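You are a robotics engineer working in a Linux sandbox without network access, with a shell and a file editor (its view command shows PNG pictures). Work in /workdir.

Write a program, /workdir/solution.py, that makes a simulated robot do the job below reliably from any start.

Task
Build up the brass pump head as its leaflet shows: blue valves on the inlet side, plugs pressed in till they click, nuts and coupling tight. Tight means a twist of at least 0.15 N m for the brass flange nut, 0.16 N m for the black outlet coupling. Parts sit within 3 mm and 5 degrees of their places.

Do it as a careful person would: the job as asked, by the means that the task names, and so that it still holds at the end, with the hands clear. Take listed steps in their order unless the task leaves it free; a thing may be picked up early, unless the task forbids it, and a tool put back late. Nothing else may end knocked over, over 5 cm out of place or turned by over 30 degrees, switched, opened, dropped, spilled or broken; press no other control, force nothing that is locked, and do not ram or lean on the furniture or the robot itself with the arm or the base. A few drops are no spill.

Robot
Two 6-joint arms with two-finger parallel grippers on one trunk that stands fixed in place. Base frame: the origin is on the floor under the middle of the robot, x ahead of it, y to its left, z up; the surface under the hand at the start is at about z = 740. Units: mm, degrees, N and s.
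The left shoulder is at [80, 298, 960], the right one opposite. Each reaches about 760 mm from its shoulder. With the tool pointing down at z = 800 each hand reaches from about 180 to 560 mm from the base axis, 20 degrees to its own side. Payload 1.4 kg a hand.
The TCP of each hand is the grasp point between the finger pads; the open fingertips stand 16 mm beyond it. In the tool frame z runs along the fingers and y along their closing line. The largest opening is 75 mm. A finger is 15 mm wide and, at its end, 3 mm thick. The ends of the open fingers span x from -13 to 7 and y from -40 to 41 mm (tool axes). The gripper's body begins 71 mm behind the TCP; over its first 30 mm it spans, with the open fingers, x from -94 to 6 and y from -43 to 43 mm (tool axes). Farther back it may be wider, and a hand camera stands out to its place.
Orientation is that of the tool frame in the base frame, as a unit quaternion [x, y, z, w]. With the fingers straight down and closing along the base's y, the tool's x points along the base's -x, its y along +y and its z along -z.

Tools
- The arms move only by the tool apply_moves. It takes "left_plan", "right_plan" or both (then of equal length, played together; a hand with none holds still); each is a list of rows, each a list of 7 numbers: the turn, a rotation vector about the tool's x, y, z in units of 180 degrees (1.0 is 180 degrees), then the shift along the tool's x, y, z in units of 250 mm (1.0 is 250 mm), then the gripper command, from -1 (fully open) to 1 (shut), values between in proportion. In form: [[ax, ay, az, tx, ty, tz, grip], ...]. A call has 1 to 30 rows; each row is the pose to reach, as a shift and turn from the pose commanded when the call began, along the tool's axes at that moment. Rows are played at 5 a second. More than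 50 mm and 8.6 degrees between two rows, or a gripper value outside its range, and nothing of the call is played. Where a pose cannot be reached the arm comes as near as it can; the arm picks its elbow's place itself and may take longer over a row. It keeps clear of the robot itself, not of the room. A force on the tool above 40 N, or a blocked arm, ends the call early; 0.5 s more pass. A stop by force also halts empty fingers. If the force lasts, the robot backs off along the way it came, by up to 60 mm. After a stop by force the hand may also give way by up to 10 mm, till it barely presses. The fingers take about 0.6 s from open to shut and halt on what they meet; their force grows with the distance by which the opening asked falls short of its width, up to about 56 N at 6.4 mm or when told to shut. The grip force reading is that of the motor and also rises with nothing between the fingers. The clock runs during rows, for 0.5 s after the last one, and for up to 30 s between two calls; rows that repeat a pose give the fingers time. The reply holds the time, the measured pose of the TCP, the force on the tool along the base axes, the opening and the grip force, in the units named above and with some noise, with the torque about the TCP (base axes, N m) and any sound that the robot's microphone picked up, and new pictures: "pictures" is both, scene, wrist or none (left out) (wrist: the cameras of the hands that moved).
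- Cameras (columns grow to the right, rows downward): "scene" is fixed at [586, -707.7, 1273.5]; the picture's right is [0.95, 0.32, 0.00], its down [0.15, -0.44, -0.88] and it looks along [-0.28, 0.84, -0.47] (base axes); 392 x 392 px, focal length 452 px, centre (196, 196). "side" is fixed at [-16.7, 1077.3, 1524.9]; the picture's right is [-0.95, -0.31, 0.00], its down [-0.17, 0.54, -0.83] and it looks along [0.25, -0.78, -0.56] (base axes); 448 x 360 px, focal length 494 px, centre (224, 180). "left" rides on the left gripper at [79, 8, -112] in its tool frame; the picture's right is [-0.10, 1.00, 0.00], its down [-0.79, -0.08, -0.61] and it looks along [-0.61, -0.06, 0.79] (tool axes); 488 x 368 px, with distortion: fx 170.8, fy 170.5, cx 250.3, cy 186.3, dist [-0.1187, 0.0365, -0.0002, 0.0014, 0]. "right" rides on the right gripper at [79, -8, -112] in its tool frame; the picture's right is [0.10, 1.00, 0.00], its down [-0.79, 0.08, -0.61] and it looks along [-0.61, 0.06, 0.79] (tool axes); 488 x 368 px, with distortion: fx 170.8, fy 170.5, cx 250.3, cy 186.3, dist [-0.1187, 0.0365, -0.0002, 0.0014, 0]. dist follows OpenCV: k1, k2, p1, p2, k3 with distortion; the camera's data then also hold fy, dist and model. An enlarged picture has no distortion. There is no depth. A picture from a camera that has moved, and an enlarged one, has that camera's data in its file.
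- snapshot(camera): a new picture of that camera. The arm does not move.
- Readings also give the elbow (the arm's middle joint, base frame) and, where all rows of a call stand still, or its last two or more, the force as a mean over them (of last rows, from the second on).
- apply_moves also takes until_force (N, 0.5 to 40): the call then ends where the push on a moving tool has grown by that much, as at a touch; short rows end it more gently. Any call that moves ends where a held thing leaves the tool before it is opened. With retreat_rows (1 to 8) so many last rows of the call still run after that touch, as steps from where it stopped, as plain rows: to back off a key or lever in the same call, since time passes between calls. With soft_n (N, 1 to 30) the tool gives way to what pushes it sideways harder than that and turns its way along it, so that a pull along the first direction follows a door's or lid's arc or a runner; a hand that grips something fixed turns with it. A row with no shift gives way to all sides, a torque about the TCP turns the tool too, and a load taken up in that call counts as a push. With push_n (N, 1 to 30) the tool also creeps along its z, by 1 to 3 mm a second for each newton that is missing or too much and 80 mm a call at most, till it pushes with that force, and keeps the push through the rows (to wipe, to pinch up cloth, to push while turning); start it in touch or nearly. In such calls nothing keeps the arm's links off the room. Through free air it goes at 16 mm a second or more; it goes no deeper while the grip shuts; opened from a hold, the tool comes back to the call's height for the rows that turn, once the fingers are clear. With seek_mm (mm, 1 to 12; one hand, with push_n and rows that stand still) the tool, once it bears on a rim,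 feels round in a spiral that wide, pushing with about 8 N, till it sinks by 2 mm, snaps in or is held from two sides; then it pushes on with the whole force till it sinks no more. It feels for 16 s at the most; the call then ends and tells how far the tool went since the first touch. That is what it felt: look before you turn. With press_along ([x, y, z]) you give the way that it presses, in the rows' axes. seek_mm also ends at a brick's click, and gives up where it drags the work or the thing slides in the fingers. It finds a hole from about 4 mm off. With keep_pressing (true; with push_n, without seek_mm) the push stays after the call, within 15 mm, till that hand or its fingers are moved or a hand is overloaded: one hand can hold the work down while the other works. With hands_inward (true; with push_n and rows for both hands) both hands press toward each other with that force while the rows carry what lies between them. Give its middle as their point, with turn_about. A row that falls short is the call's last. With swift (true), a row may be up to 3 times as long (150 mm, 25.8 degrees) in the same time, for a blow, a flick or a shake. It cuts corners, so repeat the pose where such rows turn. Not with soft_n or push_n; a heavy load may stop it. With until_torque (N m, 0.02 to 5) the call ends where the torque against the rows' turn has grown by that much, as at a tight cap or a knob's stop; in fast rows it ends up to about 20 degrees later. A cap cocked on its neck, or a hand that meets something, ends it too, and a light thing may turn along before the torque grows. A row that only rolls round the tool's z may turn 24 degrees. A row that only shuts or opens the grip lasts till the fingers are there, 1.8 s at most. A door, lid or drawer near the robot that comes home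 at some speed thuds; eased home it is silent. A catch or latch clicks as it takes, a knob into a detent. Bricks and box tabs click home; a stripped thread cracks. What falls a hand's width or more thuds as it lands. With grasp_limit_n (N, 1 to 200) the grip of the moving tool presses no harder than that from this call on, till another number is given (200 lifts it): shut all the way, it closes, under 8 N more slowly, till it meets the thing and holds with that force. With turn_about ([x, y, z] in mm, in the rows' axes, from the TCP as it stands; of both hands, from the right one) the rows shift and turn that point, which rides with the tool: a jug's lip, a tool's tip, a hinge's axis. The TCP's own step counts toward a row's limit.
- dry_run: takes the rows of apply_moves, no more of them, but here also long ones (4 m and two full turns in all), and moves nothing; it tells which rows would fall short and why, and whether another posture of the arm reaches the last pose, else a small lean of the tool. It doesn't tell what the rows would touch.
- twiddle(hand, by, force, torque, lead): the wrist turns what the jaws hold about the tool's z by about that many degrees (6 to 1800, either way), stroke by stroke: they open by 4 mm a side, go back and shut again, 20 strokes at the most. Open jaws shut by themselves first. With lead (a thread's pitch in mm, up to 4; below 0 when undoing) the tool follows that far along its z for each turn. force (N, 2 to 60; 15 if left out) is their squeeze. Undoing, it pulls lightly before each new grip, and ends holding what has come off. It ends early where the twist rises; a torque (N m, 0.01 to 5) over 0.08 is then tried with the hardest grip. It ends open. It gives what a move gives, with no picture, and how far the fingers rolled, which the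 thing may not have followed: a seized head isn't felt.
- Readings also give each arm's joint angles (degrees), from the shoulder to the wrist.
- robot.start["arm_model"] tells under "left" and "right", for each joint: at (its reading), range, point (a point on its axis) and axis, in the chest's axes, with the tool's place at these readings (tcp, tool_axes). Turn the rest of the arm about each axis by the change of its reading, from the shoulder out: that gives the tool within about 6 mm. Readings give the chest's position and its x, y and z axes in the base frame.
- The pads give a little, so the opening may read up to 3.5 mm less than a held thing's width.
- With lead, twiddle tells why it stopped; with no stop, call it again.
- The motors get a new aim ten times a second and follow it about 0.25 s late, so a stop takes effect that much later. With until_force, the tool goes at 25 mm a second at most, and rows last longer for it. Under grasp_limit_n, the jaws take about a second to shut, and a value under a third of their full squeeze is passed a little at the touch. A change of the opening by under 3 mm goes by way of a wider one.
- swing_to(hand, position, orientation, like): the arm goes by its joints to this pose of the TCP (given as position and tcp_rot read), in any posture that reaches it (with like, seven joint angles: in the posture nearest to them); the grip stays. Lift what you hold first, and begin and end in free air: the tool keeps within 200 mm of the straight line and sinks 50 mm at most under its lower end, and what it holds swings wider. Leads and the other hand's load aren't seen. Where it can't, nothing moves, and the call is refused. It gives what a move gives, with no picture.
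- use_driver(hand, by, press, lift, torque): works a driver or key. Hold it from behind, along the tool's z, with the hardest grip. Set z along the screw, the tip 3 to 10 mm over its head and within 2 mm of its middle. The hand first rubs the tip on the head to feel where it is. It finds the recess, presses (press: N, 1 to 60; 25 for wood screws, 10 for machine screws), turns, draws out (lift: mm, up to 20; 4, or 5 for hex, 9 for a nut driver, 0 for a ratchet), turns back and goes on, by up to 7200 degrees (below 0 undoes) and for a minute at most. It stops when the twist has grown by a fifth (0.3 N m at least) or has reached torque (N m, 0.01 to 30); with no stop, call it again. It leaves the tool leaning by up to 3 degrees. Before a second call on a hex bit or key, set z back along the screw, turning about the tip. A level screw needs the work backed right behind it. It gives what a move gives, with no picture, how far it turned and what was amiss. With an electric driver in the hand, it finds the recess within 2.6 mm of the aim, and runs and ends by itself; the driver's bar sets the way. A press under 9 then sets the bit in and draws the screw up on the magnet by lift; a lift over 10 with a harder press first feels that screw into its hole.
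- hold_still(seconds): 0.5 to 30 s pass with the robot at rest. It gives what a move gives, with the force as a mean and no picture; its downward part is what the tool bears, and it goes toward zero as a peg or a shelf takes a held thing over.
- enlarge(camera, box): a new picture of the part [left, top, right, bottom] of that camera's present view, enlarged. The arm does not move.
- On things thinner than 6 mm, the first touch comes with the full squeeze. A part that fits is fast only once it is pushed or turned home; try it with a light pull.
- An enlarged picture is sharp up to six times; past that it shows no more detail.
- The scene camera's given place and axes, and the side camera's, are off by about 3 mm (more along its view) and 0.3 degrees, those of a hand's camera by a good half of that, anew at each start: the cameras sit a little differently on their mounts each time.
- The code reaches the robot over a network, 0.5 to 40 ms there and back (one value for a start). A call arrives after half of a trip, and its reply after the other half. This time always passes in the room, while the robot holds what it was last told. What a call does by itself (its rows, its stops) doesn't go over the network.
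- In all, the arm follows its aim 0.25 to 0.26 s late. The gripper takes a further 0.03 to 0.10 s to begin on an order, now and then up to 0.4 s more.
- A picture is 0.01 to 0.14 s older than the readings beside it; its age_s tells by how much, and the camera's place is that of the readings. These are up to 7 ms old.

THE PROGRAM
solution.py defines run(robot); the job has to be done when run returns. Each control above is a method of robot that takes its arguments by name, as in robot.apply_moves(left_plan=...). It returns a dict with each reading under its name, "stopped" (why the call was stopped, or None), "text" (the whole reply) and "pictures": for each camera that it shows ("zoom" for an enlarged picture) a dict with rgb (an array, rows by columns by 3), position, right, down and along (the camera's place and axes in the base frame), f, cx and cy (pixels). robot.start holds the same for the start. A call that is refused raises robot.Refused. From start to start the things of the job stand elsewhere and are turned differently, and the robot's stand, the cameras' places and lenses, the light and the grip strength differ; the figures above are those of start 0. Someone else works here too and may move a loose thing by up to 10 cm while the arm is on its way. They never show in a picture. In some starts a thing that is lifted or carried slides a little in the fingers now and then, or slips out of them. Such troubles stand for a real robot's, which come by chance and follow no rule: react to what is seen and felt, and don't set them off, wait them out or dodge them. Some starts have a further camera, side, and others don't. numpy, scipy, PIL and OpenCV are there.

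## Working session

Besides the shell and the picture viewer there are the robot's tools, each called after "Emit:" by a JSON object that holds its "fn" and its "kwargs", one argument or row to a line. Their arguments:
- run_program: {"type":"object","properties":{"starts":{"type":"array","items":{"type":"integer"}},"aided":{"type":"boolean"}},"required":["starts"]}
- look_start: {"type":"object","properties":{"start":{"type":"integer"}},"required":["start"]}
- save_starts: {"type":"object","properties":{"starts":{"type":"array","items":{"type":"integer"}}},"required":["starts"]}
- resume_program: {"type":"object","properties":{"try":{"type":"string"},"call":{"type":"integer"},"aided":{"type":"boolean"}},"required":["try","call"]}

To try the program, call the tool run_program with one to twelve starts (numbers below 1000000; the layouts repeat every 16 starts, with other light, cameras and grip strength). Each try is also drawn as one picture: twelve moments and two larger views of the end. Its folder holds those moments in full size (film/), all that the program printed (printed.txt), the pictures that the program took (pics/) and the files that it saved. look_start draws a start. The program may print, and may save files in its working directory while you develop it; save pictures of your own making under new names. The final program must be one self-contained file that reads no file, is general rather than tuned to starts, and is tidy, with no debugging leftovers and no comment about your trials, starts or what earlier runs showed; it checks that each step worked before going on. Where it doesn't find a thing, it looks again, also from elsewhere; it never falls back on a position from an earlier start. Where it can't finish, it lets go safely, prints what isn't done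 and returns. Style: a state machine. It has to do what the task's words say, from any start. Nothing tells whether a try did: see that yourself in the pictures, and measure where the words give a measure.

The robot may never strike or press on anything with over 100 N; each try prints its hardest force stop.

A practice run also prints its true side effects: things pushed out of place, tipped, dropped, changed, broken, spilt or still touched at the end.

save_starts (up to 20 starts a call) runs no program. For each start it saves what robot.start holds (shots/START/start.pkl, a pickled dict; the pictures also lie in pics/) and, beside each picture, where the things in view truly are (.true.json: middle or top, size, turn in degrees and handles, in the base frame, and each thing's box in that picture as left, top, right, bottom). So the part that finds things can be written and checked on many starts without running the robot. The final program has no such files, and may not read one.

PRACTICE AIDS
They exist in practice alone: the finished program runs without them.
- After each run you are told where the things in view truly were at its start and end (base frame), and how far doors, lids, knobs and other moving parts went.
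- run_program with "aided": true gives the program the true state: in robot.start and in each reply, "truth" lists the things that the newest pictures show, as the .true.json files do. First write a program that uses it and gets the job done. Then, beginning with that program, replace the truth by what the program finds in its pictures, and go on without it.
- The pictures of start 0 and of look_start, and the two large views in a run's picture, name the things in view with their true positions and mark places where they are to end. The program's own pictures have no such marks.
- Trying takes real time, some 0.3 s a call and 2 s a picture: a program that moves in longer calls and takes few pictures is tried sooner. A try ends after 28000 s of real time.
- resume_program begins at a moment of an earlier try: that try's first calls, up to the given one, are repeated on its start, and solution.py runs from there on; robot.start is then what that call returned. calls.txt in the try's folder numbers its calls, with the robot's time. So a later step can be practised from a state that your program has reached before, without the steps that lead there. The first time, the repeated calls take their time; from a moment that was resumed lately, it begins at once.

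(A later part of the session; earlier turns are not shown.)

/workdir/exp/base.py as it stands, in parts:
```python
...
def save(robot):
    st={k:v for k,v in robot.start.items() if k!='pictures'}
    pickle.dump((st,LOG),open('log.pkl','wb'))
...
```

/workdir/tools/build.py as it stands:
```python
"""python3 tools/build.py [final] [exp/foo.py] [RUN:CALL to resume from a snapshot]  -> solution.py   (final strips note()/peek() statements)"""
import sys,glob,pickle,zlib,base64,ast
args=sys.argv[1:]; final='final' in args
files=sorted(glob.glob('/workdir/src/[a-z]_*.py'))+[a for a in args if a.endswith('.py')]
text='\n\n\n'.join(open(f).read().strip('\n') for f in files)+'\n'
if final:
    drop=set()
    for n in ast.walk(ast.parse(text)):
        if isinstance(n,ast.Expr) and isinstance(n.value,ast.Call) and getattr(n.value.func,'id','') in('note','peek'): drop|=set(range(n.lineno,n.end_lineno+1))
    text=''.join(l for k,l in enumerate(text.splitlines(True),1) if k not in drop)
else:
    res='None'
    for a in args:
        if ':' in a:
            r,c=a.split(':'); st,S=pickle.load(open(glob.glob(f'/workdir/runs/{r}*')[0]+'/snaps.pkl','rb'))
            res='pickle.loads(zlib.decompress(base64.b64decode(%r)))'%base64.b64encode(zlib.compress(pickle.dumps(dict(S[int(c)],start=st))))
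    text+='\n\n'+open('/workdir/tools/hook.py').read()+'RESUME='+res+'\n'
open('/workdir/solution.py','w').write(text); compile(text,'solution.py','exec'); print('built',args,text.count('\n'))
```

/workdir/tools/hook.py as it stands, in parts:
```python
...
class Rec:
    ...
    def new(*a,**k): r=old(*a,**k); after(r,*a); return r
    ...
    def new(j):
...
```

```bash
cd /workdir; d=$(ls -td runs/04* | head -1); grep -v ">> swing" $d/notes.txt | cut -c1-150 | head -80
```

```text
[0 0s] RECOVER
[1 392s] SEARCH
[5 394s]   identify plug 0.84 [481.2 219.7 749.8] tilt 180 heading -180
[5 394s] CHOOSE plug (-27.0, -43.0)
[5 394s]   plan left 45.83 [-14. 32. 139. -44. -9. -8.] lean 50
[5 394s] APPROACH
[9 403s]   identify plug 0.77 [475.5 220.6 749.8] tilt 180 heading -180
[9 403s]   plan left 45.61 [-15. 32. 141. -45. -9. -8.] lean 50
[9 403s] GRASP
[11 411s]   down [1.51 1.52 2.33]
[12 412s]   width 25.40
[14 415s]   held 0.35 [0.4 -0.4 0.1 0.3 -0.1 -0.]
[14 415s]     slid 0.33 [1.6 -0.2 0.5 0.2 3.1 -0.] 0.33
[14 415s] SET_DOWN
[14 415s]   spot [251.18 100.12 766.09] 43.86 lean 20.68 tilt 108.96
[17 424s]   set [-3.35 3.58 0.66]
[20 428s] SEARCH
[24 430s]   identify cover 0.48 [170.2 -20.8 743.9] tilt 1 heading 0
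[26 430s]   identify plug 0.64 [252. 104.8 753.7] tilt 70 heading 117
[26 430s] CHOOSE plug (-27.0, -43.0)
[26 430s]   plan right 8.87 [69. 59. 66. 56. 1. -48.] lean 0
[26 430s] APPROACH
[32 447s]   identify plug 0.75 [252.3 109. 752.7] tilt 68 heading 117
[32 447s]   plan right 8.19 [69. 60. 63. 57. 0. -47.] lean 0
[32 447s] GRASP
[33 453s]   down [1.19 2.67 1.69]
[34 454s]   width 26.70
[36 456s]   held 0.46 [-0.8 0.5 0.7 1.9 1.9 -0.]
[36 456s]     slid 0.55 [1.2 0.8 1.6 3.2 -1.8 0.1] 0.38
[36 456s] SET_DOWN
[36 456s]   spot [528.87 -275.31 767.79] 5.47 lean 51.48 tilt 19.05
[39 466s]   set [-0.06 1.35 -1.38]
[41 469s] SEARCH
[46 473s]   identify coupling 0.45 [446.1 -320.4 758.2] tilt 89 heading -90
[47 473s]   identify plug 0.79 [525.6 -276.8 749.8] tilt 0 heading 0
[47 473s] CHOOSE plug (-27.0, -43.0)
[47 473s]   plan right 5.14 [3. 48. 88. 26. 2. 3.] lean 20
[47 473s] APPROACH
[52 481s]   identify plug 0.80 [526.9 -278.2 749.8] tilt 0 heading 0
[52 481s]   plan right 4.88 [3. 48. 88. 26. 1. 3.] lean 20
[52 481s] GRASP
[53 486s]   down [-0.18 2.71 1.51]
[54 487s]   width 26.70
[56 489s]   held 0.50 [0.5 -0.7 0.5 0. -0.3 0.]
[56 489s]     slid 0.50 [0.3 -0.7 0.6 0. -0.4 -0.] 0.50
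[56 489s] CARRY
```

```bash
cd /workdir && python3 tools/build.py final && python3 /tmp/tidy.py; cp -r src /tmp/src_v13; cp solution.py /tmp/final_v13.py; for s in 188 192; do cat runs/040_start$s/printed.txt; ./py tools/raw.py 040_start$s 75 560 | grep -B3 -A1 -E "w 5[5-9][0-9]"; done
```

```text
built ['final'] 2255
unused ['_', 'run']
edges {'eye'}
long []
[]
GRASP: the fingers didn't close on the plug
GRASP: the fingers didn't close on the plug
INSERT: the plug doesn't go in
The pump head is built up.
283 400.4s at [449.  49.] w 210 323_zoom.png cam [392. -21. 969.]
286 404.5s at [642. 289.] w 334 326_zoom.png cam [503. 252. 853.]
287 404.7s at [644. 283.] w 140 327_zoom.png cam [503. 252. 853.]
294 416.4s at [629. 264.] w 563 335_zoom.png cam [ 408.  298. 1025.]
295 416.6s at [659. 270.] w 192 336_zoom.png cam [ 408.  298. 1025.]
298 421.5s at [628. 274.] w 331 339_zoom.png cam [508. 293. 871.]
299 421.6s at [644. 281.] w 135 340_zoom.png cam [509. 293. 871.]
305 431.0s at [627. 264.] w 564 347_zoom.png cam [ 407.  299. 1024.]
306 431.1s at [660. 270.] w 191 348_zoom.png cam [ 407.  299. 1024.]
--
482 698.7s at [437. 118.] w 212 533_zoom.png cam [424. 146. 970.]
495 717.0s at [436. 116.] w 212 546_zoom.png cam [426. 145. 972.]
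508 745.1s at [392.  52.] w 403 560_zoom.png cam [ 330.  270. 1065.]
509 745.6s at [388. 242.] w 567 561_zoom.png cam [ 330.  271. 1065.]
510 745.8s at [393. 245.] w 166 562_zoom.png cam [ 330.  271. 1065.]
GRASP: the fingers didn't close on the plug
The pump head is built up.
247 338.6s at [336. 241.] w 331 284_zoom.png cam [296. 288. 926.]
248 338.7s at [351. 234.] w 121 285_zoom.png cam [296. 288. 926.]
253 349.1s at [371.  10.] w 388 291_zoom.png cam [ 303.  263. 1071.]
254 349.6s at [339. 232.] w 575 292_zoom.png cam [ 302.  263. 1072.]
255 349.8s at [307. 303.] w 180 293_zoom.png cam [ 302.  263. 1072.]
--
333 479.1s at [431.  59.] w 237 376_zoom.png cam [448. 156. 943.]
345 497.2s at [429.  58.] w 214 389_zoom.png cam [448. 154. 961.]
347 501.2s at [382.  63.] w 466 391_zoom.png cam [ 222.  118. 1074.]
348 501.7s at [269.  20.] w 597 392_zoom.png cam [ 222.  118. 1074.]
349 502.0s at [264.  39.] w 424 393_zoom.png cam [ 222.  118. 1074.]
--
359 516.8s at [378.  52.] w 468 404_zoom.png cam [395. 114. 960.]
368 533.9s at [377.  52.] w 389 413_zoom.png cam [398. 111. 966.]
372 544.6s at [398. -73.] w 530 418_zoom.png cam [ 168.  -89. 1076.]
373 545.0s at [216.  -3.] w 597 419_zoom.png cam [ 168.  -89. 1076.]
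374 545.2s at [179. -27.] w 179 420_zoom.png cam [ 168.  -89. 1076.]
```

```bash
cd /workdir && ./py tools/raw.py 040_start188 284 400 r1 9 200; ./py tools/raw.py 040_start192 245 262 r2 9 200; python3 -c "
from PIL import Image
a,b=Image.open('view/r1.png'),Image.open('view/r2.png'); c=Image.new('RGB',(max(a.width,b.width),a.height+b.height)); c.paste(a,(0,0)); c.paste(b,(0,a.height)); c.save('view/r3.png')"
```

```text
235 235
213 213
```

View /workdir/view/r3.png

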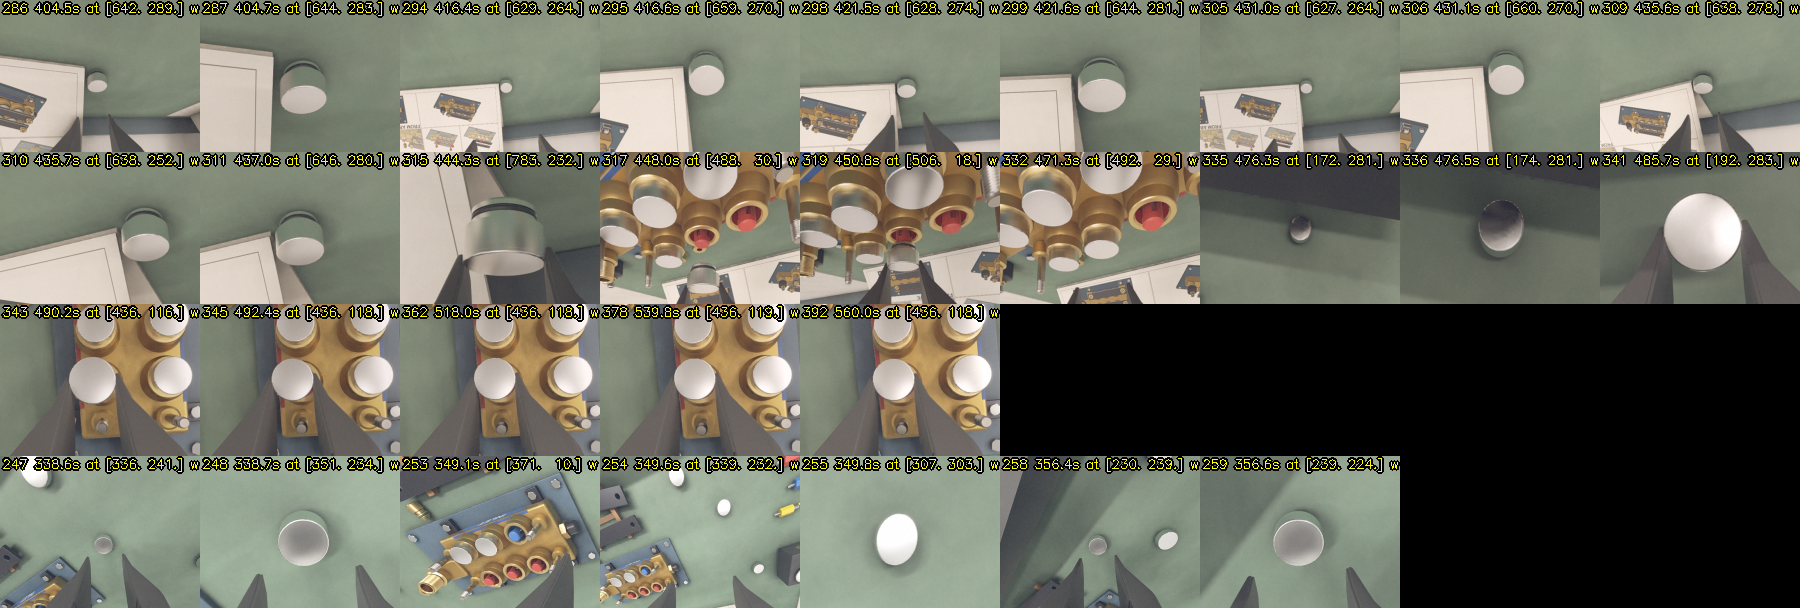

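```bash
cd /workdir && cmp solution.py /tmp/final_v13.py && for s in 195 196 197 198 199 208 210 225 219 220 221 222; do ls -d runs/*_start$s 2>/dev/null; done
```

```text
(no output)
```

Emit:
{"fn": "run_program", "kwargs": {
  "starts": [195,196,197,198,199,208,210,225,219,220,221,222]
}}

```text
start 195: the program ran to its end; ended at 3389 s after 1832 calls; force stops 0; side effects: none; picture: runs/046_start195/film.png
truly, at the start (base frame, mm): blue check valve middle [578.0, 272.0, 755.0], turned 92.0 degrees; blue check valve middle [170.0, -64.0, 755.0], turned -27.0 degrees; blue check valve middle [443.0, 154.0, 755.0], turned 91.0 degrees; black valve cover middle [220.0, -82.0, 756.0], turned -90.0 degrees; red check valve middle [499.0, 141.0, 755.0], turned -9.0 degrees; red check valve middle [312.0, 95.0, 755.0], turned 87.0 degrees; red check valve middle [420.0, 300.0, 755.0], turned -90.0 degrees; black valve cover middle [286.0, -72.0, 756.0], turned -91.0 degrees; large jetter middle [538.0, -157.0, 753.0], turned 12.0 degrees; valve plug middle [331.0, 148.0, 750.0], turned 34.0 degrees; valve plug middle [596.0, 198.0, 750.0], turned -15.0 degrees; valve plug middle [519.0, -62.0, 750.0], turned -167.0 degrees; brass flange nut middle [299.0, -207.0, 747.0], turned -117.0 degrees; brass flange nut middle [478.0, -387.0, 747.0], turned 43.0 degrees; valve plug middle [511.0, 65.0, 750.0], turned -150.0 degrees; valve plug middle [232.0, 248.0, 750.0], turned -111.0 degrees
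truly, at the end (base frame, mm): blue check valve middle [378.0, -24.0, 789.0], turned 32.0 degrees; blue check valve middle [378.0, -111.0, 789.0], turned 120.0 degrees; blue check valve middle [378.0, -67.0, 789.0], turned 60.0 degrees; black valve cover middle [220.0, -82.0, 756.0], turned -90.0 degrees; red check valve middle [432.0, -68.0, 789.0], turned -49.0 degrees; red check valve middle [432.0, -111.0, 789.0], turned 70.0 degrees; red check valve middle [432.0, -24.0, 789.0], turned -136.0 degrees; black valve cover middle [286.0, -72.0, 756.0], turned -91.0 degrees; large jetter middle [538.0, -157.0, 753.0], turned 12.0 degrees; valve plug middle [432.0, -110.0, 798.0], turned 14.0 degrees; valve plug middle [432.0, -67.0, 798.0], turned -68.0 degrees; valve plug middle [378.0, -110.0, 798.0], turned -136.0 degrees; brass flange nut middle [299.0, -207.0, 747.0], turned -117.0 degrees; brass flange nut middle [478.0, -387.0, 747.0], turned 43.0 degrees; valve plug middle [378.0, -67.0, 798.0], turned -169.0 degrees; valve plug middle [364.0, 129.0, 750.0], turned -66.0 degrees
GRASP: the fingers didn't close on the blue valve
INSERT: the left arm was stopped: stopped in row 1 (left hand): the held thing left the tool; the commanded pose is now the measured one
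CHECK: the plug isn't in its place
INSERT: the plug doesn't go in
INSERT: the plug doesn't go in
INSERT: the plug doesn't go in
INSERT: the plug doesn't go in
INSERT: the plug doesn't go in
INSERT: the plug doesn't go in
INSERT: the plug doesn't go in
INSERT: the plug doesn't go in
INSERT: the plug doesn't go in
INSERT: the plug doesn't go in
INSERT: the plug doesn't go in
Not done: 2 x plug
Not done: 2 x cover
Not done: 4 x nut
Not done: 1 x jetter
Not done: 1 x coupling

start 196: the program ran to its end; ended at 2270 s after 1467 calls; force stops 0; side effects: none; picture: runs/046_start196/film.png
truly, at the start (base frame, mm): blue check valve middle [376.0, 334.0, 755.0], turned -149.0 degrees; blue check valve middle [207.0, 160.0, 755.0], turned -144.0 degrees; blue check valve middle [589.0, 284.0, 755.0], turned 60.0 degrees; black valve cover middle [220.0, 18.0, 756.0], turned -90.0 degrees; red check valve middle [271.0, 162.0, 755.0], turned -116.0 degrees; red check valve middle [194.0, 291.0, 755.0], turned -104.0 degrees; red check valve middle [434.0, 362.0, 755.0], turned -175.0 degrees; black valve cover middle [288.0, 16.0, 756.0], turned -94.0 degrees; large jetter middle [276.0, -187.0, 753.0], turned -176.0 degrees; valve plug middle [288.0, 216.0, 750.0], turned -72.0 degrees; valve plug middle [351.0, 239.0, 750.0], turned 43.0 degrees; valve plug middle [450.0, 294.0, 750.0], turned -76.0 degrees; brass flange nut middle [542.0, -70.0, 747.0], turned 37.0 degrees; brass flange nut middle [274.0, -234.0, 747.0], turned -97.0 degrees; valve plug middle [470.0, 219.0, 750.0], turned 159.0 degrees; valve plug middle [502.0, -20.0, 750.0], turned -11.0 degrees
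truly, at the end (base frame, mm): blue check valve middle [378.0, 33.0, 789.0], turned 127.0 degrees; blue check valve middle [378.0, -11.0, 789.0], turned -115.0 degrees; blue check valve middle [378.0, 76.0, 789.0], turned 14.0 degrees; black valve cover middle [431.0, 33.0, 812.0], turned -90.0 degrees; red check valve middle [432.0, -10.0, 789.0], turned -84.0 degrees; red check valve middle [432.0, 76.0, 789.0], turned 165.0 degrees; red check valve middle [432.0, 33.0, 789.0], turned 139.0 degrees; black valve cover middle [377.0, 33.0, 812.0], turned -90.0 degrees; large jetter middle [405.0, -95.0, 811.0], turned -163.0 degrees; valve plug middle [432.0, 33.0, 798.0], turned -101.0 degrees; valve plug middle [378.0, 76.0, 798.0], turned 13.0 degrees; valve plug middle [432.0, 76.0, 798.0], turned -135.0 degrees; brass flange nut middle [378.0, 109.0, 823.0], turned -7.0 degrees; brass flange nut middle [432.0, -43.0, 823.0], turned 53.0 degrees; valve plug middle [432.0, -10.0, 798.0], turned 100.0 degrees; valve plug middle [378.0, -10.0, 798.0], turned 20.0 degrees
The pump head is built up.

start 197: the program ran to its end; ended at 2127 s after 1312 calls; force stops 0; side effects: none; picture: runs/046_start197/film.png
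truly, at the start (base frame, mm): blue check valve middle [391.0, 307.0, 755.0], turned -175.0 degrees; blue check valve middle [227.0, 122.0, 755.0], turned -75.0 degrees; blue check valve middle [529.0, 56.0, 755.0], turned 144.0 degrees; black valve cover middle [218.0, -38.0, 756.0], turned -95.0 degrees; red check valve middle [495.0, 170.0, 755.0], turned 64.0 degrees; red check valve middle [283.0, 327.0, 755.0], turned -72.0 degrees; red check valve middle [365.0, 177.0, 755.0], turned -161.0 degrees; black valve cover middle [287.0, -27.0, 756.0], turned -95.0 degrees; large jetter middle [539.0, -140.0, 753.0], turned -23.0 degrees; valve plug middle [429.0, 198.0, 750.0], turned -124.0 degrees; valve plug middle [319.0, 268.0, 750.0], turned 64.0 degrees; valve plug middle [283.0, 209.0, 750.0], turned 75.0 degrees; brass flange nut middle [522.0, -16.0, 747.0], turned -165.0 degrees; brass flange nut middle [512.0, -88.0, 747.0], turned -161.0 degrees; valve plug middle [454.0, 253.0, 750.0], turned -92.0 degrees; valve plug middle [277.0, 119.0, 750.0], turned -170.0 degrees
truly, at the end (base frame, mm): blue check valve middle [378.0, 26.0, 789.0], turned 157.0 degrees; blue check valve middle [377.0, -18.0, 789.0], turned -45.0 degrees; black valve cover middle [431.0, -18.0, 812.0], turned -90.0 degrees; red check valve middle [432.0, -61.0, 789.0], turned 35.0 degrees; red check valve middle [432.0, 25.0, 789.0], turned -162.0 degrees; red check valve middle [432.0, -17.0, 789.0], turned 168.0 degrees; black valve cover middle [377.0, -17.0, 812.0], turned -90.0 degrees; large jetter middle [405.0, -145.0, 811.0], turned 8.0 degrees; valve plug middle [378.0, -17.0, 798.0], turned -154.0 degrees; valve plug middle [432.0, -17.0, 798.0], turned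 50.0 degrees; valve plug middle [378.0, 26.0, 798.0], turned 60.0 degrees; brass flange nut middle [378.0, 59.0, 823.0], turned 80.0 degrees; brass flange nut middle [378.0, -93.0, 823.0], turned -49.0 degrees; valve plug middle [432.0, -60.0, 798.0], turned -152.0 degrees; valve plug middle [378.0, -60.0, 798.0], turned 177.0 degrees; valve plug middle [432.0, 26.0, 798.0], turned -82.0 degrees
GRASP: the cover has slipped
RECOVER: the left arm was stopped: stopped in row 1 (left hand): the held thing left the tool; the commanded pose is now the measured one
The pump head is built up.

start 198: the program ran to its end; ended at 3267 s after 2085 calls; force stops 0; side effects: none; picture: runs/046_start198/film.png
truly, at the start (base frame, mm): blue check valve middle [414.0, 183.0, 755.0], turned -119.0 degrees; blue check valve middle [347.0, 183.0, 755.0], turned 83.0 degrees; blue check valve middle [386.0, 120.0, 755.0], turned -56.0 degrees; black valve cover middle [269.0, -36.0, 756.0], turned -81.0 degrees; red check valve middle [308.0, 263.0, 755.0], turned -134.0 degrees; red check valve middle [284.0, 190.0, 755.0], turned -130.0 degrees; red check valve middle [261.0, 271.0, 755.0], turned -122.0 degrees; black valve cover middle [331.0, -34.0, 756.0], turned -87.0 degrees; large jetter middle [353.0, -239.0, 753.0], turned -149.0 degrees; valve plug middle [411.0, 273.0, 750.0], turned 92.0 degrees; valve plug middle [560.0, 321.0, 750.0], turned 7.0 degrees; valve plug middle [326.0, 100.0, 750.0], turned -109.0 degrees; brass flange nut middle [288.0, -170.0, 747.0], turned -110.0 degrees; brass flange nut middle [494.0, -224.0, 747.0], turned -29.0 degrees; valve plug middle [474.0, 290.0, 750.0], turned 100.0 degrees; valve plug middle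 [528.0, 134.0, 750.0], turned 21.0 degrees
truly, at the end (base frame, mm): blue check valve middle [428.0, -17.0, 789.0], turned -134.0 degrees; blue check valve middle [428.0, 26.0, 789.0], turned 62.0 degrees; blue check valve middle [428.0, -60.0, 789.0], turned -70.0 degrees; black valve cover middle [427.0, -17.0, 812.0], turned -90.0 degrees; red check valve middle [482.0, -17.0, 789.0], turned 153.0 degrees; red check valve middle [482.0, -60.0, 789.0], turned -177.0 degrees; red check valve middle [482.0, 26.0, 789.0], turned 96.0 degrees; black valve cover middle [481.0, -17.0, 812.0], turned -90.0 degrees; large jetter middle [455.0, -146.0, 811.0], turned -152.0 degrees; valve plug middle [482.0, -60.0, 798.0], turned 33.0 degrees; valve plug middle [482.0, 26.0, 798.0], turned -59.0 degrees; valve plug middle [428.0, -17.0, 798.0], turned -132.0 degrees; brass flange nut middle [482.0, 59.0, 823.0], turned -157.0 degrees; brass flange nut middle [482.0, -93.0, 823.0], turned -29.0 degrees; valve plug middle [482.0, -17.0, 798.0], turned 64.0 degrees; valve plug middle [428.0, 26.0, 798.0], turned -66.0 degrees
INSERT: the plug doesn't go in
INSERT: the plug doesn't go in
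INSERT: the plug doesn't go in
The pump head is built up.

start 199: the program ran to its end; ended at 2137 s after 1267 calls; force stops 1, the hardest at 40 N; side effects: none; picture: runs/046_start199/film.png
truly, at the start (base frame, mm): blue check valve middle [465.0, 192.0, 755.0], turned -1.0 degrees; blue check valve middle [436.0, 54.0, 755.0], turned 158.0 degrees; blue check valve middle [506.0, 110.0, 755.0], turned -76.0 degrees; black valve cover middle [380.0, -72.0, 756.0], turned -90.0 degrees; red check valve middle [340.0, 156.0, 755.0], turned 157.0 degrees; red check valve middle [642.0, 130.0, 755.0], turned 77.0 degrees; red check valve middle [321.0, -150.0, 755.0], turned 13.0 degrees; black valve cover middle [430.0, -82.0, 756.0], turned -90.0 degrees; large jetter middle [359.0, -325.0, 753.0], turned -178.0 degrees; valve plug middle [431.0, 103.0, 750.0], turned -130.0 degrees; valve plug middle [691.0, 15.0, 750.0], turned 86.0 degrees; valve plug middle [364.0, 68.0, 750.0], turned 61.0 degrees; brass flange nut middle [584.0, -280.0, 747.0], turned 48.0 degrees; brass flange nut middle [679.0, -184.0, 747.0], turned 23.0 degrees; valve plug middle [688.0, 234.0, 750.0], turned 63.0 degrees; valve plug middle [397.0, 176.0, 750.0], turned 43.0 degrees
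truly, at the end (base frame, mm): blue check valve middle [528.0, -25.0, 789.0], turned -1.0 degrees; blue check valve middle [528.0, -111.0, 789.0], turned 113.0 degrees; blue check valve middle [528.0, -67.0, 789.0], turned -149.0 degrees; black valve cover middle [581.0, -68.0, 812.0], turned -90.0 degrees; red check valve middle [582.0, -25.0, 789.0], turned 109.0 degrees; red check valve middle [582.0, -111.0, 789.0], turned 47.0 degrees; red check valve middle [582.0, -68.0, 789.0], turned -31.0 degrees; black valve cover middle [527.0, -68.0, 812.0], turned 90.0 degrees; large jetter middle [555.0, -195.0, 811.0], turned -178.0 degrees; valve plug middle [528.0, -67.0, 798.0], turned -146.0 degrees; valve plug middle [528.0, -110.0, 798.0], turned 70.0 degrees; valve plug middle [528.0, -24.0, 798.0], turned 60.0 degrees; brass flange nut middle [528.0, -143.0, 823.0], turned 123.0 degrees; brass flange nut middle [528.0, 9.0, 823.0], turned -96.0 degrees; valve plug middle [582.0, -25.0, 798.0], turned -11.0 degrees; valve plug middle [582.0, -68.0, 798.0], turned 28.0 degrees
GRASP: the fingers didn't close on the blue valve
REGRIP: the left arm was stopped: stopped in row 1 (left hand): the force on the tool passed its limit at 40 N (the readings are from after the stop); the commanded pose is now the measured one
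The pump head is built up.

start 208: the program ran to its end; ended at 1997 s after 1176 calls; force stops 0; side effects: none; picture: runs/046_start208/film.png
truly, at the start (base frame, mm): blue check valve middle [298.0, 375.0, 755.0], turned 116.0 degrees; blue check valve middle [550.0, 158.0, 755.0], turned -54.0 degrees; blue check valve middle [528.0, 97.0, 755.0], turned 72.0 degrees; black valve cover middle [218.0, 23.0, 756.0], turned -99.0 degrees; red check valve middle [210.0, 283.0, 755.0], turned -57.0 degrees; red check valve middle [413.0, 281.0, 755.0], turned -163.0 degrees; red check valve middle [544.0, 247.0, 755.0], turned 145.0 degrees; black valve cover middle [280.0, 18.0, 756.0], turned -90.0 degrees; large jetter middle [313.0, -72.0, 748.0], turned 98.0 degrees; valve plug middle [222.0, 351.0, 750.0], turned 9.0 degrees; valve plug middle [431.0, 202.0, 750.0], turned -95.0 degrees; valve plug middle [355.0, 235.0, 750.0], turned -10.0 degrees; brass flange nut middle [311.0, -207.0, 747.0], turned 9.0 degrees; brass flange nut middle [285.0, -131.0, 747.0], turned 53.0 degrees; valve plug middle [241.0, 225.0, 750.0], turned -159.0 degrees; valve plug middle [374.0, 166.0, 750.0], turned -115.0 degrees
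truly, at the end (base frame, mm): blue check valve middle [378.0, 76.0, 789.0], turned 56.0 degrees; blue check valve middle [378.0, 32.0, 789.0], turned -74.0 degrees; blue check valve middle [378.0, -10.0, 789.0], turned 58.0 degrees; black valve cover middle [431.0, 32.0, 812.0], turned -90.0 degrees; red check valve middle [432.0, 76.0, 789.0], turned 133.0 degrees; red check valve middle [432.0, 33.0, 789.0], turned 167.0 degrees; red check valve middle [432.0, -10.0, 789.0], turned 116.0 degrees; black valve cover middle [377.0, 32.0, 812.0], turned -90.0 degrees; large jetter middle [405.0, -95.0, 811.0], turned -43.0 degrees; valve plug middle [432.0, 76.0, 798.0], turned -78.0 degrees; valve plug middle [378.0, 33.0, 798.0], turned -126.0 degrees; valve plug middle [378.0, 76.0, 798.0], turned -86.0 degrees; brass flange nut middle [432.0, 109.0, 823.0], turned -39.0 degrees; brass flange nut middle [378.0, -43.0, 823.0], turned 145.0 degrees; valve plug middle [432.0, -10.0, 798.0], turned -129.0 degrees; valve plug middle [378.0, -10.0, 798.0], turned -111.0 degrees
The pump head is built up.

start 210: the program ran to its end; ended at 297 s after 226 calls; force stops 0; side effects: none; picture: runs/046_start210/film.png
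truly, at the start (base frame, mm): blue check valve middle [466.0, 219.0, 755.0], turned 26.0 degrees; blue check valve middle [235.0, 285.0, 755.0], turned 135.0 degrees; blue check valve middle [378.0, 236.0, 755.0], turned -166.0 degrees; black valve cover middle [220.0, -32.0, 756.0], turned -90.0 degrees; red check valve middle [544.0, 24.0, 755.0], turned 118.0 degrees; red check valve middle [211.0, 171.0, 755.0], turned -149.0 degrees; red check valve middle [514.0, -23.0, 755.0], turned 34.0 degrees; black valve cover middle [280.0, -32.0, 756.0], turned -90.0 degrees; large jetter middle [373.0, -221.0, 753.0], turned -180.0 degrees; valve plug middle [447.0, 271.0, 750.0], turned -100.0 degrees; valve plug middle [519.0, -92.0, 750.0], turned -155.0 degrees; valve plug middle [177.0, 37.0, 750.0], turned 2.0 degrees; brass flange nut middle [314.0, -221.0, 747.0], turned -67.0 degrees; brass flange nut middle [259.0, -162.0, 747.0], turned 101.0 degrees; valve plug middle [440.0, 140.0, 750.0], turned 112.0 degrees; valve plug middle [219.0, 100.0, 750.0], turned -44.0 degrees
truly, at the end (base frame, mm): blue check valve middle [378.0, -60.0, 789.0], turned -33.0 degrees; blue check valve middle [162.0, 352.0, 755.0], turned 127.0 degrees; blue check valve middle [378.0, -17.0, 789.0], turned 164.0 degrees; black valve cover middle [220.0, -32.0, 756.0], turned -90.0 degrees; red check valve middle [544.0, 24.0, 755.0], turned 118.0 degrees; red check valve middle [211.0, 171.0, 755.0], turned -149.0 degrees; red check valve middle [514.0, -23.0, 755.0], turned 34.0 degrees; black valve cover middle [280.0, -32.0, 756.0], turned -90.0 degrees; large jetter middle [373.0, -221.0, 753.0], turned -180.0 degrees; valve plug middle [447.0, 271.0, 750.0],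 turned -100.0 degrees; valve plug middle [519.0, -92.0, 750.0], turned -155.0 degrees; valve plug middle [177.0, 37.0, 750.0], turned 2.0 degrees; brass flange nut middle [314.0, -221.0, 747.0], turned -67.0 degrees; brass flange nut middle [259.0, -162.0, 747.0], turned 101.0 degrees; valve plug middle [440.0, 140.0, 750.0], turned 112.0 degrees; valve plug middle [219.0, 100.0, 750.0], turned -44.0 degrees
APPROACH: the blue valve doesn't lie as it did
No loose blue valve was seen.
No loose blue valve was seen.
No loose blue valve was seen.
No loose blue valve was seen.
Not done: 1 x blue valve
Not done: 3 x red valve
Not done: 6 x plug
Not done: 2 x cover
Not done: 4 x nut
Not done: 1 x jetter
Not done: 1 x coupling

start 225: the program ran to its end; ended at 2057 s after 1197 calls; force stops 1, the hardest at 40 N; side effects: none; picture: runs/046_start225/film.png
truly, at the start (base frame, mm): blue check valve middle [292.0, 180.0, 755.0], turned -65.0 degrees; blue check valve middle [506.0, 234.0, 755.0], turned 75.0 degrees; blue check valve middle [629.0, 142.0, 755.0], turned -62.0 degrees; black valve cover middle [288.0, 3.0, 752.0], turned -86.0 degrees; red check valve middle [557.0, 195.0, 755.0], turned 131.0 degrees; red check valve middle [621.0, 376.0, 755.0], turned -159.0 degrees; red check valve middle [390.0, 154.0, 755.0], turned -58.0 degrees; black valve cover middle [374.0, 16.0, 756.0], turned -82.0 degrees; large jetter middle [532.0, -195.0, 753.0], turned -74.0 degrees; valve plug middle [682.0, 302.0, 750.0], turned -109.0 degrees; valve plug middle [332.0, 248.0, 750.0], turned -141.0 degrees; valve plug middle [621.0, 42.0, 750.0], turned -143.0 degrees; brass flange nut middle [448.0, -194.0, 747.0], turned -160.0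 degrees; brass flange nut middle [326.0, -132.0, 747.0], turned 69.0 degrees; valve plug middle [483.0, 348.0, 750.0], turned -165.0 degrees; valve plug middle [277.0, 344.0, 750.0], turned -129.0 degrees
truly, at the end (base frame, mm): blue check valve middle [478.0, 76.0, 789.0], turned -34.0 degrees; blue check valve middle [478.0, 33.0, 789.0], turned 42.0 degrees; blue check valve middle [478.0, -10.0, 789.0], turned -79.0 degrees; black valve cover middle [531.0, 33.0, 812.0], turned 90.0 degrees; red check valve middle [532.0, -11.0, 789.0], turned 116.0 degrees; red check valve middle [532.0, 75.0, 789.0], turned 173.0 degrees; red check valve middle [532.0, 33.0, 789.0], turned -74.0 degrees; black valve cover middle [477.0, 33.0, 812.0], turned -90.0 degrees; large jetter middle [506.0, -96.0, 811.0], turned -58.0 degrees; valve plug middle [532.0, -10.0, 798.0], turned -153.0 degrees; valve plug middle [478.0, 76.0, 798.0], turned 158.0 degrees; valve plug middle [478.0, -10.0, 798.0], turned -128.0 degrees; brass flange nut middle [532.0, -43.0, 823.0], turned -44.0 degrees; brass flange nut middle [478.0, 109.0, 823.0], turned 39.0 degrees; valve plug middle [532.0, 33.0, 798.0], turned 150.0 degrees; valve plug middle [532.0, 76.0, 798.0], turned 112.0 degrees
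DRAG: the left arm was stopped: stopped in row 14 (left hand): the force on the tool passed its limit at 40 N (the readings are from after the stop); the commanded pose is now the measured one
The pump head is built up.

start 219: the program ran to its end; ended at 1966 s after 1143 calls; force stops 0; side effects: none; picture: runs/046_start219/film.png
truly, at the start (base frame, mm): blue check valve middle [471.0, 196.0, 755.0], turned 129.0 degrees; blue check valve middle [394.0, 317.0, 755.0], turned 69.0 degrees; blue check valve middle [373.0, 78.0, 755.0], turned -28.0 degrees; black valve cover middle [320.0, -32.0, 756.0], turned -90.0 degrees; red check valve middle [271.0, -32.0, 755.0], turned -7.0 degrees; red check valve middle [323.0, 109.0, 755.0], turned -21.0 degrees; red check valve middle [610.0, 21.0, 755.0], turned -161.0 degrees; black valve cover middle [378.0, -56.0, 756.0], turned -91.0 degrees; large jetter middle [270.0, -295.0, 753.0], turned -121.0 degrees; valve plug middle [568.0, 145.0, 750.0], turned -100.0 degrees; valve plug middle [292.0, 246.0, 750.0], turned -122.0 degrees; valve plug middle [376.0, 140.0, 750.0], turned -112.0 degrees; brass flange nut middle [388.0, -241.0, 747.0], turned -72.0 degrees; brass flange nut middle [277.0, -163.0, 747.0], turned 85.0 degrees; valve plug middle [514.0, 357.0, 750.0], turned 164.0 degrees; valve plug middle [417.0, 267.0, 750.0], turned -7.0 degrees
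truly, at the end (base frame, mm): blue check valve middle [478.0, -17.0, 789.0], turned 114.0 degrees; blue check valve middle [478.0, 26.0, 789.0], turned 38.0 degrees; blue check valve middle [478.0, -60.0, 789.0], turned -74.0 degrees; black valve cover middle [531.0, -18.0, 812.0], turned -90.0 degrees; red check valve middle [532.0, 26.0, 789.0], turned -38.0 degrees; red check valve middle [532.0, -17.0, 789.0], turned -38.0 degrees; red check valve middle [532.0, -61.0, 789.0], turned -179.0 degrees; black valve cover middle [477.0, -18.0, 812.0], turned -90.0 degrees; large jetter middle [505.0, -145.0, 811.0], turned -154.0 degrees; valve plug middle [478.0, -60.0, 798.0], turned -129.0 degrees; valve plug middle [532.0, -17.0, 798.0], turned -152.0 degrees; valve plug middle [478.0, -17.0, 798.0], turned -117.0 degrees; brass flange nut middle [478.0, -93.0, 823.0], turned 12.0 degrees; brass flange nut middle [478.0, 59.0, 823.0], turned -13.0 degrees; valve plug middle [532.0, 26.0, 798.0], turned 103.0 degrees; valve plug middle [478.0, 26.0, 798.0], turned -59.0 degrees
The pump head is built up.

start 220: the program ran to its end; ended at 1994 s after 1131 calls; force stops 0; side effects: none; picture: runs/046_start220/film.png
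truly, at the start (base frame, mm): blue check valve middle [488.0, 357.0, 755.0], turned -152.0 degrees; blue check valve middle [272.0, 191.0, 755.0], turned 48.0 degrees; blue check valve middle [324.0, 363.0, 755.0], turned 128.0 degrees; black valve cover middle [173.0, 48.0, 744.0], turned -91.0 degrees; red check valve middle [573.0, 415.0, 755.0], turned 171.0 degrees; red check valve middle [343.0, 230.0, 755.0], turned 78.0 degrees; red check valve middle [238.0, 418.0, 755.0], turned -170.0 degrees; black valve cover middle [286.0, 55.0, 756.0], turned -94.0 degrees; large jetter middle [386.0, -124.0, 753.0], turned -58.0 degrees; valve plug middle [296.0, 260.0, 750.0], turned 94.0 degrees; valve plug middle [221.0, 204.0, 750.0], turned 77.0 degrees; valve plug middle [174.0, 289.0, 750.0], turned 23.0 degrees; brass flange nut middle [506.0, 27.0, 747.0], turned 66.0 degrees; brass flange nut middle [276.0, -238.0, 747.0], turned 136.0 degrees; valve plug middle [634.0, 281.0, 750.0], turned 33.0 degrees; valve plug middle [510.0, 88.0, 750.0], turned 138.0 degrees
truly, at the end (base frame, mm): blue check valve middle [378.0, 126.0, 789.0], turned 162.0 degrees; blue check valve middle [378.0, 40.0, 789.0], turned 33.0 degrees; blue check valve middle [377.0, 83.0, 789.0], turned 68.0 degrees; black valve cover middle [431.0, 83.0, 812.0], turned 90.0 degrees; red check valve middle [432.0, 83.0, 789.0], turned 128.0 degrees; red check valve middle [432.0, 39.0, 789.0], turned 75.0 degrees; red check valve middle [432.0, 126.0, 789.0], turned -171.0 degrees; black valve cover middle [378.0, 82.0, 812.0], turned -90.0 degrees; large jetter middle [405.0, -46.0, 811.0], turned -44.0 degrees; valve plug middle [378.0, 125.0, 798.0], turned 34.0 degrees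; valve plug middle [432.0, 40.0, 798.0], turned -178.0 degrees; valve plug middle [432.0, 126.0, 798.0], turned 114.0 degrees; brass flange nut middle [378.0, 6.0, 823.0], turned 75.0 degrees; brass flange nut middle [432.0, 159.0, 823.0], turned 151.0 degrees; valve plug middle [432.0, 83.0, 798.0], turned 28.0 degrees; valve plug middle [378.0, 39.0, 798.0], turned 77.0 degrees
GRASP: the fingers didn't close on the plug
GRASP: the fingers didn't close on the plug
GRASP: the fingers didn't close on the plug
GRASP: the fingers didn't close on the plug
GRASP: the fingers didn't close on the plug
The pump head is built up.

start 221: the program ran to its end; ended at 2052 s after 1209 calls; force stops 0; side effects: none; picture: runs/046_start221/film.png
truly, at the start (base frame, mm): blue check valve middle [435.0, 230.0, 755.0], turned 12.0 degrees; blue check valve middle [518.0, 3.0, 755.0], turned 116.0 degrees; blue check valve middle [228.0, 119.0, 755.0], turned 119.0 degrees; black valve cover middle [202.0, -111.0, 756.0], turned -97.0 degrees; red check valve middle [389.0, 46.0, 755.0], turned -43.0 degrees; red check valve middle [280.0, 40.0, 755.0], turned 178.0 degrees; red check valve middle [175.0, 162.0, 755.0], turned 42.0 degrees; black valve cover middle [285.0, -141.0, 756.0], turned -95.0 degrees; large jetter middle [373.0, -365.0, 753.0], turned 82.0 degrees; valve plug middle [300.0, 132.0, 750.0], turned 84.0 degrees; valve plug middle [489.0, -120.0, 750.0], turned 29.0 degrees; valve plug middle [339.0, 80.0, 750.0], turned 71.0 degrees; brass flange nut middle [531.0, -206.0, 747.0], turned -22.0 degrees; brass flange nut middle [455.0, -352.0, 747.0], turned 78.0 degrees; valve plug middle [492.0, 55.0, 750.0], turned -77.0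 degrees; valve plug middle [431.0, 122.0, 750.0], turned 145.0 degrees
truly, at the end (base frame, mm): blue check valve middle [378.0, -75.0, 789.0], turned -36.0 degrees; blue check valve middle [378.0, -161.0, 789.0], turned 79.0 degrees; blue check valve middle [378.0, -118.0, 789.0], turned 73.0 degrees; black valve cover middle [431.0, -117.0, 812.0], turned 90.0 degrees; red check valve middle [432.0, -161.0, 789.0], turned -63.0 degrees; red check valve middle [432.0, -117.0, 789.0], turned 149.0 degrees; red check valve middle [432.0, -75.0, 789.0], turned -107.0 degrees; black valve cover middle [377.0, -117.0, 812.0], turned -90.0 degrees; large jetter middle [405.0, -245.0, 811.0], turned 65.0 degrees; valve plug middle [432.0, -75.0, 798.0], turned 99.0 degrees; valve plug middle [378.0, -161.0, 798.0], turned 89.0 degrees; valve plug middle [378.0, -75.0, 798.0], turned 85.0 degrees; brass flange nut middle [378.0, -194.0, 823.0], turned 89.0 degrees; brass flange nut middle [432.0, -194.0, 823.0], turned 44.0 degrees; valve plug middle [432.0, -161.0, 798.0], turned -105.0 degrees; valve plug middle [432.0, -118.0, 798.0], turned 135.0 degrees
APPROACH: the red valve doesn't lie as it did
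The pump head is built up.

start 222: the program ran to its end; ended at 2351 s after 1290 calls; force stops 0; side effects: none; picture: runs/046_start222/film.png
truly, at the start (base frame, mm): blue check valve middle [280.0, 353.0, 755.0], turned -80.0 degrees; blue check valve middle [377.0, 219.0, 755.0], turned 89.0 degrees; blue check valve middle [406.0, 372.0, 755.0], turned -47.0 degrees; black valve cover middle [189.0, 28.0, 751.0], turned -90.0 degrees; red check valve middle [204.0, 236.0, 755.0], turned -70.0 degrees; red check valve middle [470.0, 290.0, 755.0], turned 66.0 degrees; red check valve middle [575.0, 171.0, 755.0], turned -96.0 degrees; black valve cover middle [279.0, 14.0, 756.0], turned -78.0 degrees; large jetter middle [331.0, -265.0, 753.0], turned 16.0 degrees; valve plug middle [196.0, 296.0, 750.0], turned 178.0 degrees; valve plug middle [544.0, 309.0, 750.0], turned 95.0 degrees; valve plug middle [255.0, 191.0, 750.0], turned 71.0 degrees; brass flange nut middle [323.0, 217.0, 747.0], turned 59.0 degrees; brass flange nut middle [481.0, -217.0, 747.0], turned -85.0 degrees; valve plug middle [457.0, 360.0, 750.0], turned 44.0 degrees; valve plug middle [273.0, 282.0, 750.0], turned 17.0 degrees
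truly, at the end (base frame, mm): blue check valve middle [378.0, 33.0, 789.0], turned -81.0 degrees; blue check valve middle [378.0, -10.0, 789.0], turned 2.0 degrees; blue check valve middle [378.0, 76.0, 789.0], turned -50.0 degrees; black valve cover middle [431.0, 33.0, 812.0], turned 90.0 degrees; red check valve middle [432.0, 75.0, 789.0], turned 170.0 degrees; red check valve middle [432.0, 32.0, 789.0], turned 46.0 degrees; red check valve middle [432.0, -10.0, 789.0], turned -124.0 degrees; black valve cover middle [377.0, 32.0, 812.0], turned -90.0 degrees; large jetter middle [405.0, -95.0, 811.0], turned 83.0 degrees; valve plug middle [432.0, 75.0, 798.0], turned 117.0 degrees; valve plug middle [432.0, -11.0, 798.0], turned 19.0 degrees; valve plug middle [378.0, 33.0, 798.0], turned 72.0 degrees; brass flange nut middle [378.0, 109.0, 823.0], turned -90.0 degrees; brass flange nut middle [432.0, 109.0, 823.0], turned -90.0 degrees; valve plug middle [378.0, 76.0, 798.0], turned -58.0 degrees; valve plug middle [378.0, -10.0, 798.0], turned -63.0 degrees
INSERT: the coupling doesn't go in
The pump head is built up.
```

```bash
cd /workdir; ./py tools/raw.py 046_start195 270 400 r1 9 200; ./py tools/raw.py 046_start210 100 226 > /tmp/l210.txt; grep -E "at \[ ?(1|2)[0-9][0-9]\. +(2[5-9]|3|4)[0-9]+\." /tmp/l210.txt; ./py tools/raw.py 046_start210 $(grep -E "at \[ ?(1|2)[0-9][0-9]\. +(2[5-9][0-9]|3[0-9][0-9])\." /tmp/l210.txt | cut -d' ' -f1 | tr '\n' ',')0 0 r2 4 450; cat src/i_skills.py | head -72; sed -n '/^def vantages/,/^def travel/p' src/h_plan.py; sed -n 1,9p src/e_room.py
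```

```text
345 345
105 143.5s at [225. 283.] w 314 126_zoom.png cam [158. 253. 927.]
106 143.7s at [193. 372.] w 129 127_zoom.png cam [158. 253. 927.]
107 145.4s at [236. 287.] w 115 128_zoom.png cam [158. 253. 926.]
111 150.4s at [231. 283.] w 572 132_zoom.png cam [ 174.  298. 1066.]
112 150.5s at [282. 390.] w 179 133_zoom.png cam [ 174.  298. 1066.]
113 152.9s at [244. 414.] w 187 134_zoom.png cam [ 174.  298. 1067.]
130 171.4s at [188. 349.] w 140 154_zoom.png cam [ 206.  269. 1064.]
132 174.8s at [284. 390.] w 190 156_zoom.png cam [ 206.  269. 1064.]
133 176.9s at [244. 408.] w 202 157_zoom.png cam [ 206.  269. 1064.]
185 244.7s at [225. 279.] w 571 214_zoom.png cam [ 167.  294. 1065.]
186 244.8s at [200. 366.] w 179 215_zoom.png cam [ 167.  294. 1065.]
187 246.5s at [284. 382.] w 178 216_zoom.png cam [ 167.  294. 1064.]
188 248.9s at [244. 413.] w 186 218_zoom.png cam [ 167.  294. 1064.]
204 264.9s at [287. 388.] w 228 235_zoom.png cam [ 217.  229. 1067.]
144 144
# ----------------------------------------------------------------------------------------------
# Fine work with soft, sticky joints
# ----------------------------------------------------------------------------------------------


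def landing_error(arm, held, goal, span):
    """By how much a held part would miss its goal if the shoulder alone lowered it.

    Gives the miss in x, in y and by its heading at the distance span, and how it changes with each joint.
    """
    part = arm.tool @ held
    jacobian = arm.chain.jacobian(arm.q, held.p)
    sinking = np.eye(3) - np.outer(jacobian[:3, SHOULDER], Z) / jacobian[2, SHOULDER]
    return (np.r_[(sinking @ (part.p - goal.p))[:2], span * wrap(part.yaw - goal.yaw, math.pi)],
            np.r_[(sinking @ jacobian[:3])[:2], span * jacobian[5:]])


def trim(arm, held, goal, span, tolerance):
    """Steers a held part over its goal with the wrist; tells whether it got near.

    A joint that has come to rest jumps when it is nudged, so each one backs off and comes up anew.
    """
    joints = np.array([PITCH, SIDE, ROLL] if span else [PITCH, SIDE])
    lead = np.where(abs(arm.lead) > 0.45 * arm.friction, arm.lead, 0.8 * arm.friction)
    for turns_left in range(5, -1, -1):
        miss, change = landing_error(arm, held, goal, span)
        note("  trim", miss, np.degrees(arm.lead))
        if norm(miss) < tolerance or not turns_left or abs(lead[joints]).max() > 3 * DEG:
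            break
        step = np.zeros(6)
        step[joints] = -np.linalg.lstsq(change[:, joints], miss, rcond=None)[0]
        moved = abs(step) * norm(change, axis=0) > 0.5 * tolerance
        aim = np.where(moved, arm.balanced(arm.q + step) + lead, arm.eased)
        back = moved * (2 * lead + np.sign(lead) * (abs(step) + 1.0 * DEG))
        arm.play(aim - np.outer([1, 1, 0.3, 0.15, 0, 0], back))
        lead = np.where(moved, arm.lead, lead)
    return norm(miss) < 3


def sink(arm, point, depth):
    """Lowers a point of the tool by the shoulder alone, while friction holds the other joints."""
    start = arm.eased
    start[SHOULDER] = (arm.balanced(arm.q) + arm.friction)[SHOULDER]
    end = start.copy()
    end[SHOULDER] -= depth / arm.chain.jacobian(arm.q, point)[2, SHOULDER]
    arm.play(start + np.outer([0, 0.3, 0.6, 0.85, 1, 1], end - start))


def press(arm, point, most):
    """Presses down ever harder with a point of the tool, up to a force; tells whether something clicked."""
    for force in range(4, most + 1, 3):
        if not arm.clicked:
            with suppress(Mishap):    # far out, the robot takes this for a blocked arm
                arm.play(np.linspace(arm.aim, arm.bearing_down(arm.q, point, force), 4)[1:])
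            note("  press", force, (arm.tool @ point)[2] - MAT_Z, arm.heard)
    arm.play(np.linspace(arm.aim, arm.eased, 4)[1:])
    return arm.clicked


def bearing_along(arm, tools, point, force):
    """The aims that take the tool through a stack of poses while a point of it presses down."""
    path = arm.calibration.joints(tools)
    ways = np.clip(np.gradient(path, axis=0) / (0.15 * DEG), -1, 1) * (np.arange(6) != SHOULDER)
    return arm.bearing_down(path, point, force) + arm.chain.friction(path) * ways


def sway(arm, point, way):
    """Bears down lightly with a point of the tool, and urges it to and fro."""
    shifts = np.outer(np.r_[np.linspace(0, 12, 7), np.linspace(8, -10, 7), 0], way)
    arm.play(bearing_along(arm, arm.tool.shifted(shifts), point, 2))


def vantages(bench, arm, kind, place):
    """Poses of the tool from which its camera looks aslant at a place, the handiest first."""
    heading, lean = combinations(np.arange(0, 360, 45) * DEG, np.array([0, 20, 40]) * DEG)
    above = bench.seat(kind, place).p + (kind.rim - kind.seat + 32) * Z
    tools = upright_grip(kind, heading + lean, lean).shifted(above)
    cost = rate(bench, arm, tools, arm.width, (0,)) + 2 * abs(arm.calibration.joints(tools) - arm.q).max(1)
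    return [tools[k] for k in np.argsort(cost)[:3] if math.isfinite(cost[k])]


def lookout(bench, arm, point):
    """The cost and the posture of looking down on a point of the mat from well above all things."""
    heading, lean, out = combinations(np.arange(-90, 91, 15) * DEG, np.arange(-10, 51, 10) * DEG, (0, 40, 80))
    outward = math.atan2(*(point - arm.chain.foot)[1::-1])
    tools = (Pose(point + np.outer(out, X)) @ tool_turn(outward + heading, lean)
             @ Pose(np.outer(-215 / np.cos(lean), Z) - 20 * X))
    behind = point - 35 * X
    cost = (rate(bench, arm, tools, OPEN, (0,)) / 4 + abs(lean) + 0.2 * abs(heading) + out / 100
            + 2 * np.isfinite(STAND.cast(behind, unit(tools @ arm.mount.p - behind))[0]))
    return cost.min() + norm(point - arm.chain.foot) / 2000, arm.calibration.joints(tools[cost.argmin()])


def travel(bench, arm, goal, load, others):
# ----------------------------------------------------------------------------------------------
# The robot's own body: its stand as a shape, and an arm as a cloud of balls (x, y, z, radius)
# ----------------------------------------------------------------------------------------------

STAND_FRONT = 163.0
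STAND = Shape([box(BLACK, -65, STAND_FRONT, -436, 436, 804, 857), Round(BLACK, 857, 1500, 45)]
              + [Round(BLACK, 857, 1020, 65, at=(60, y)) for y in (-300, 300)])
```

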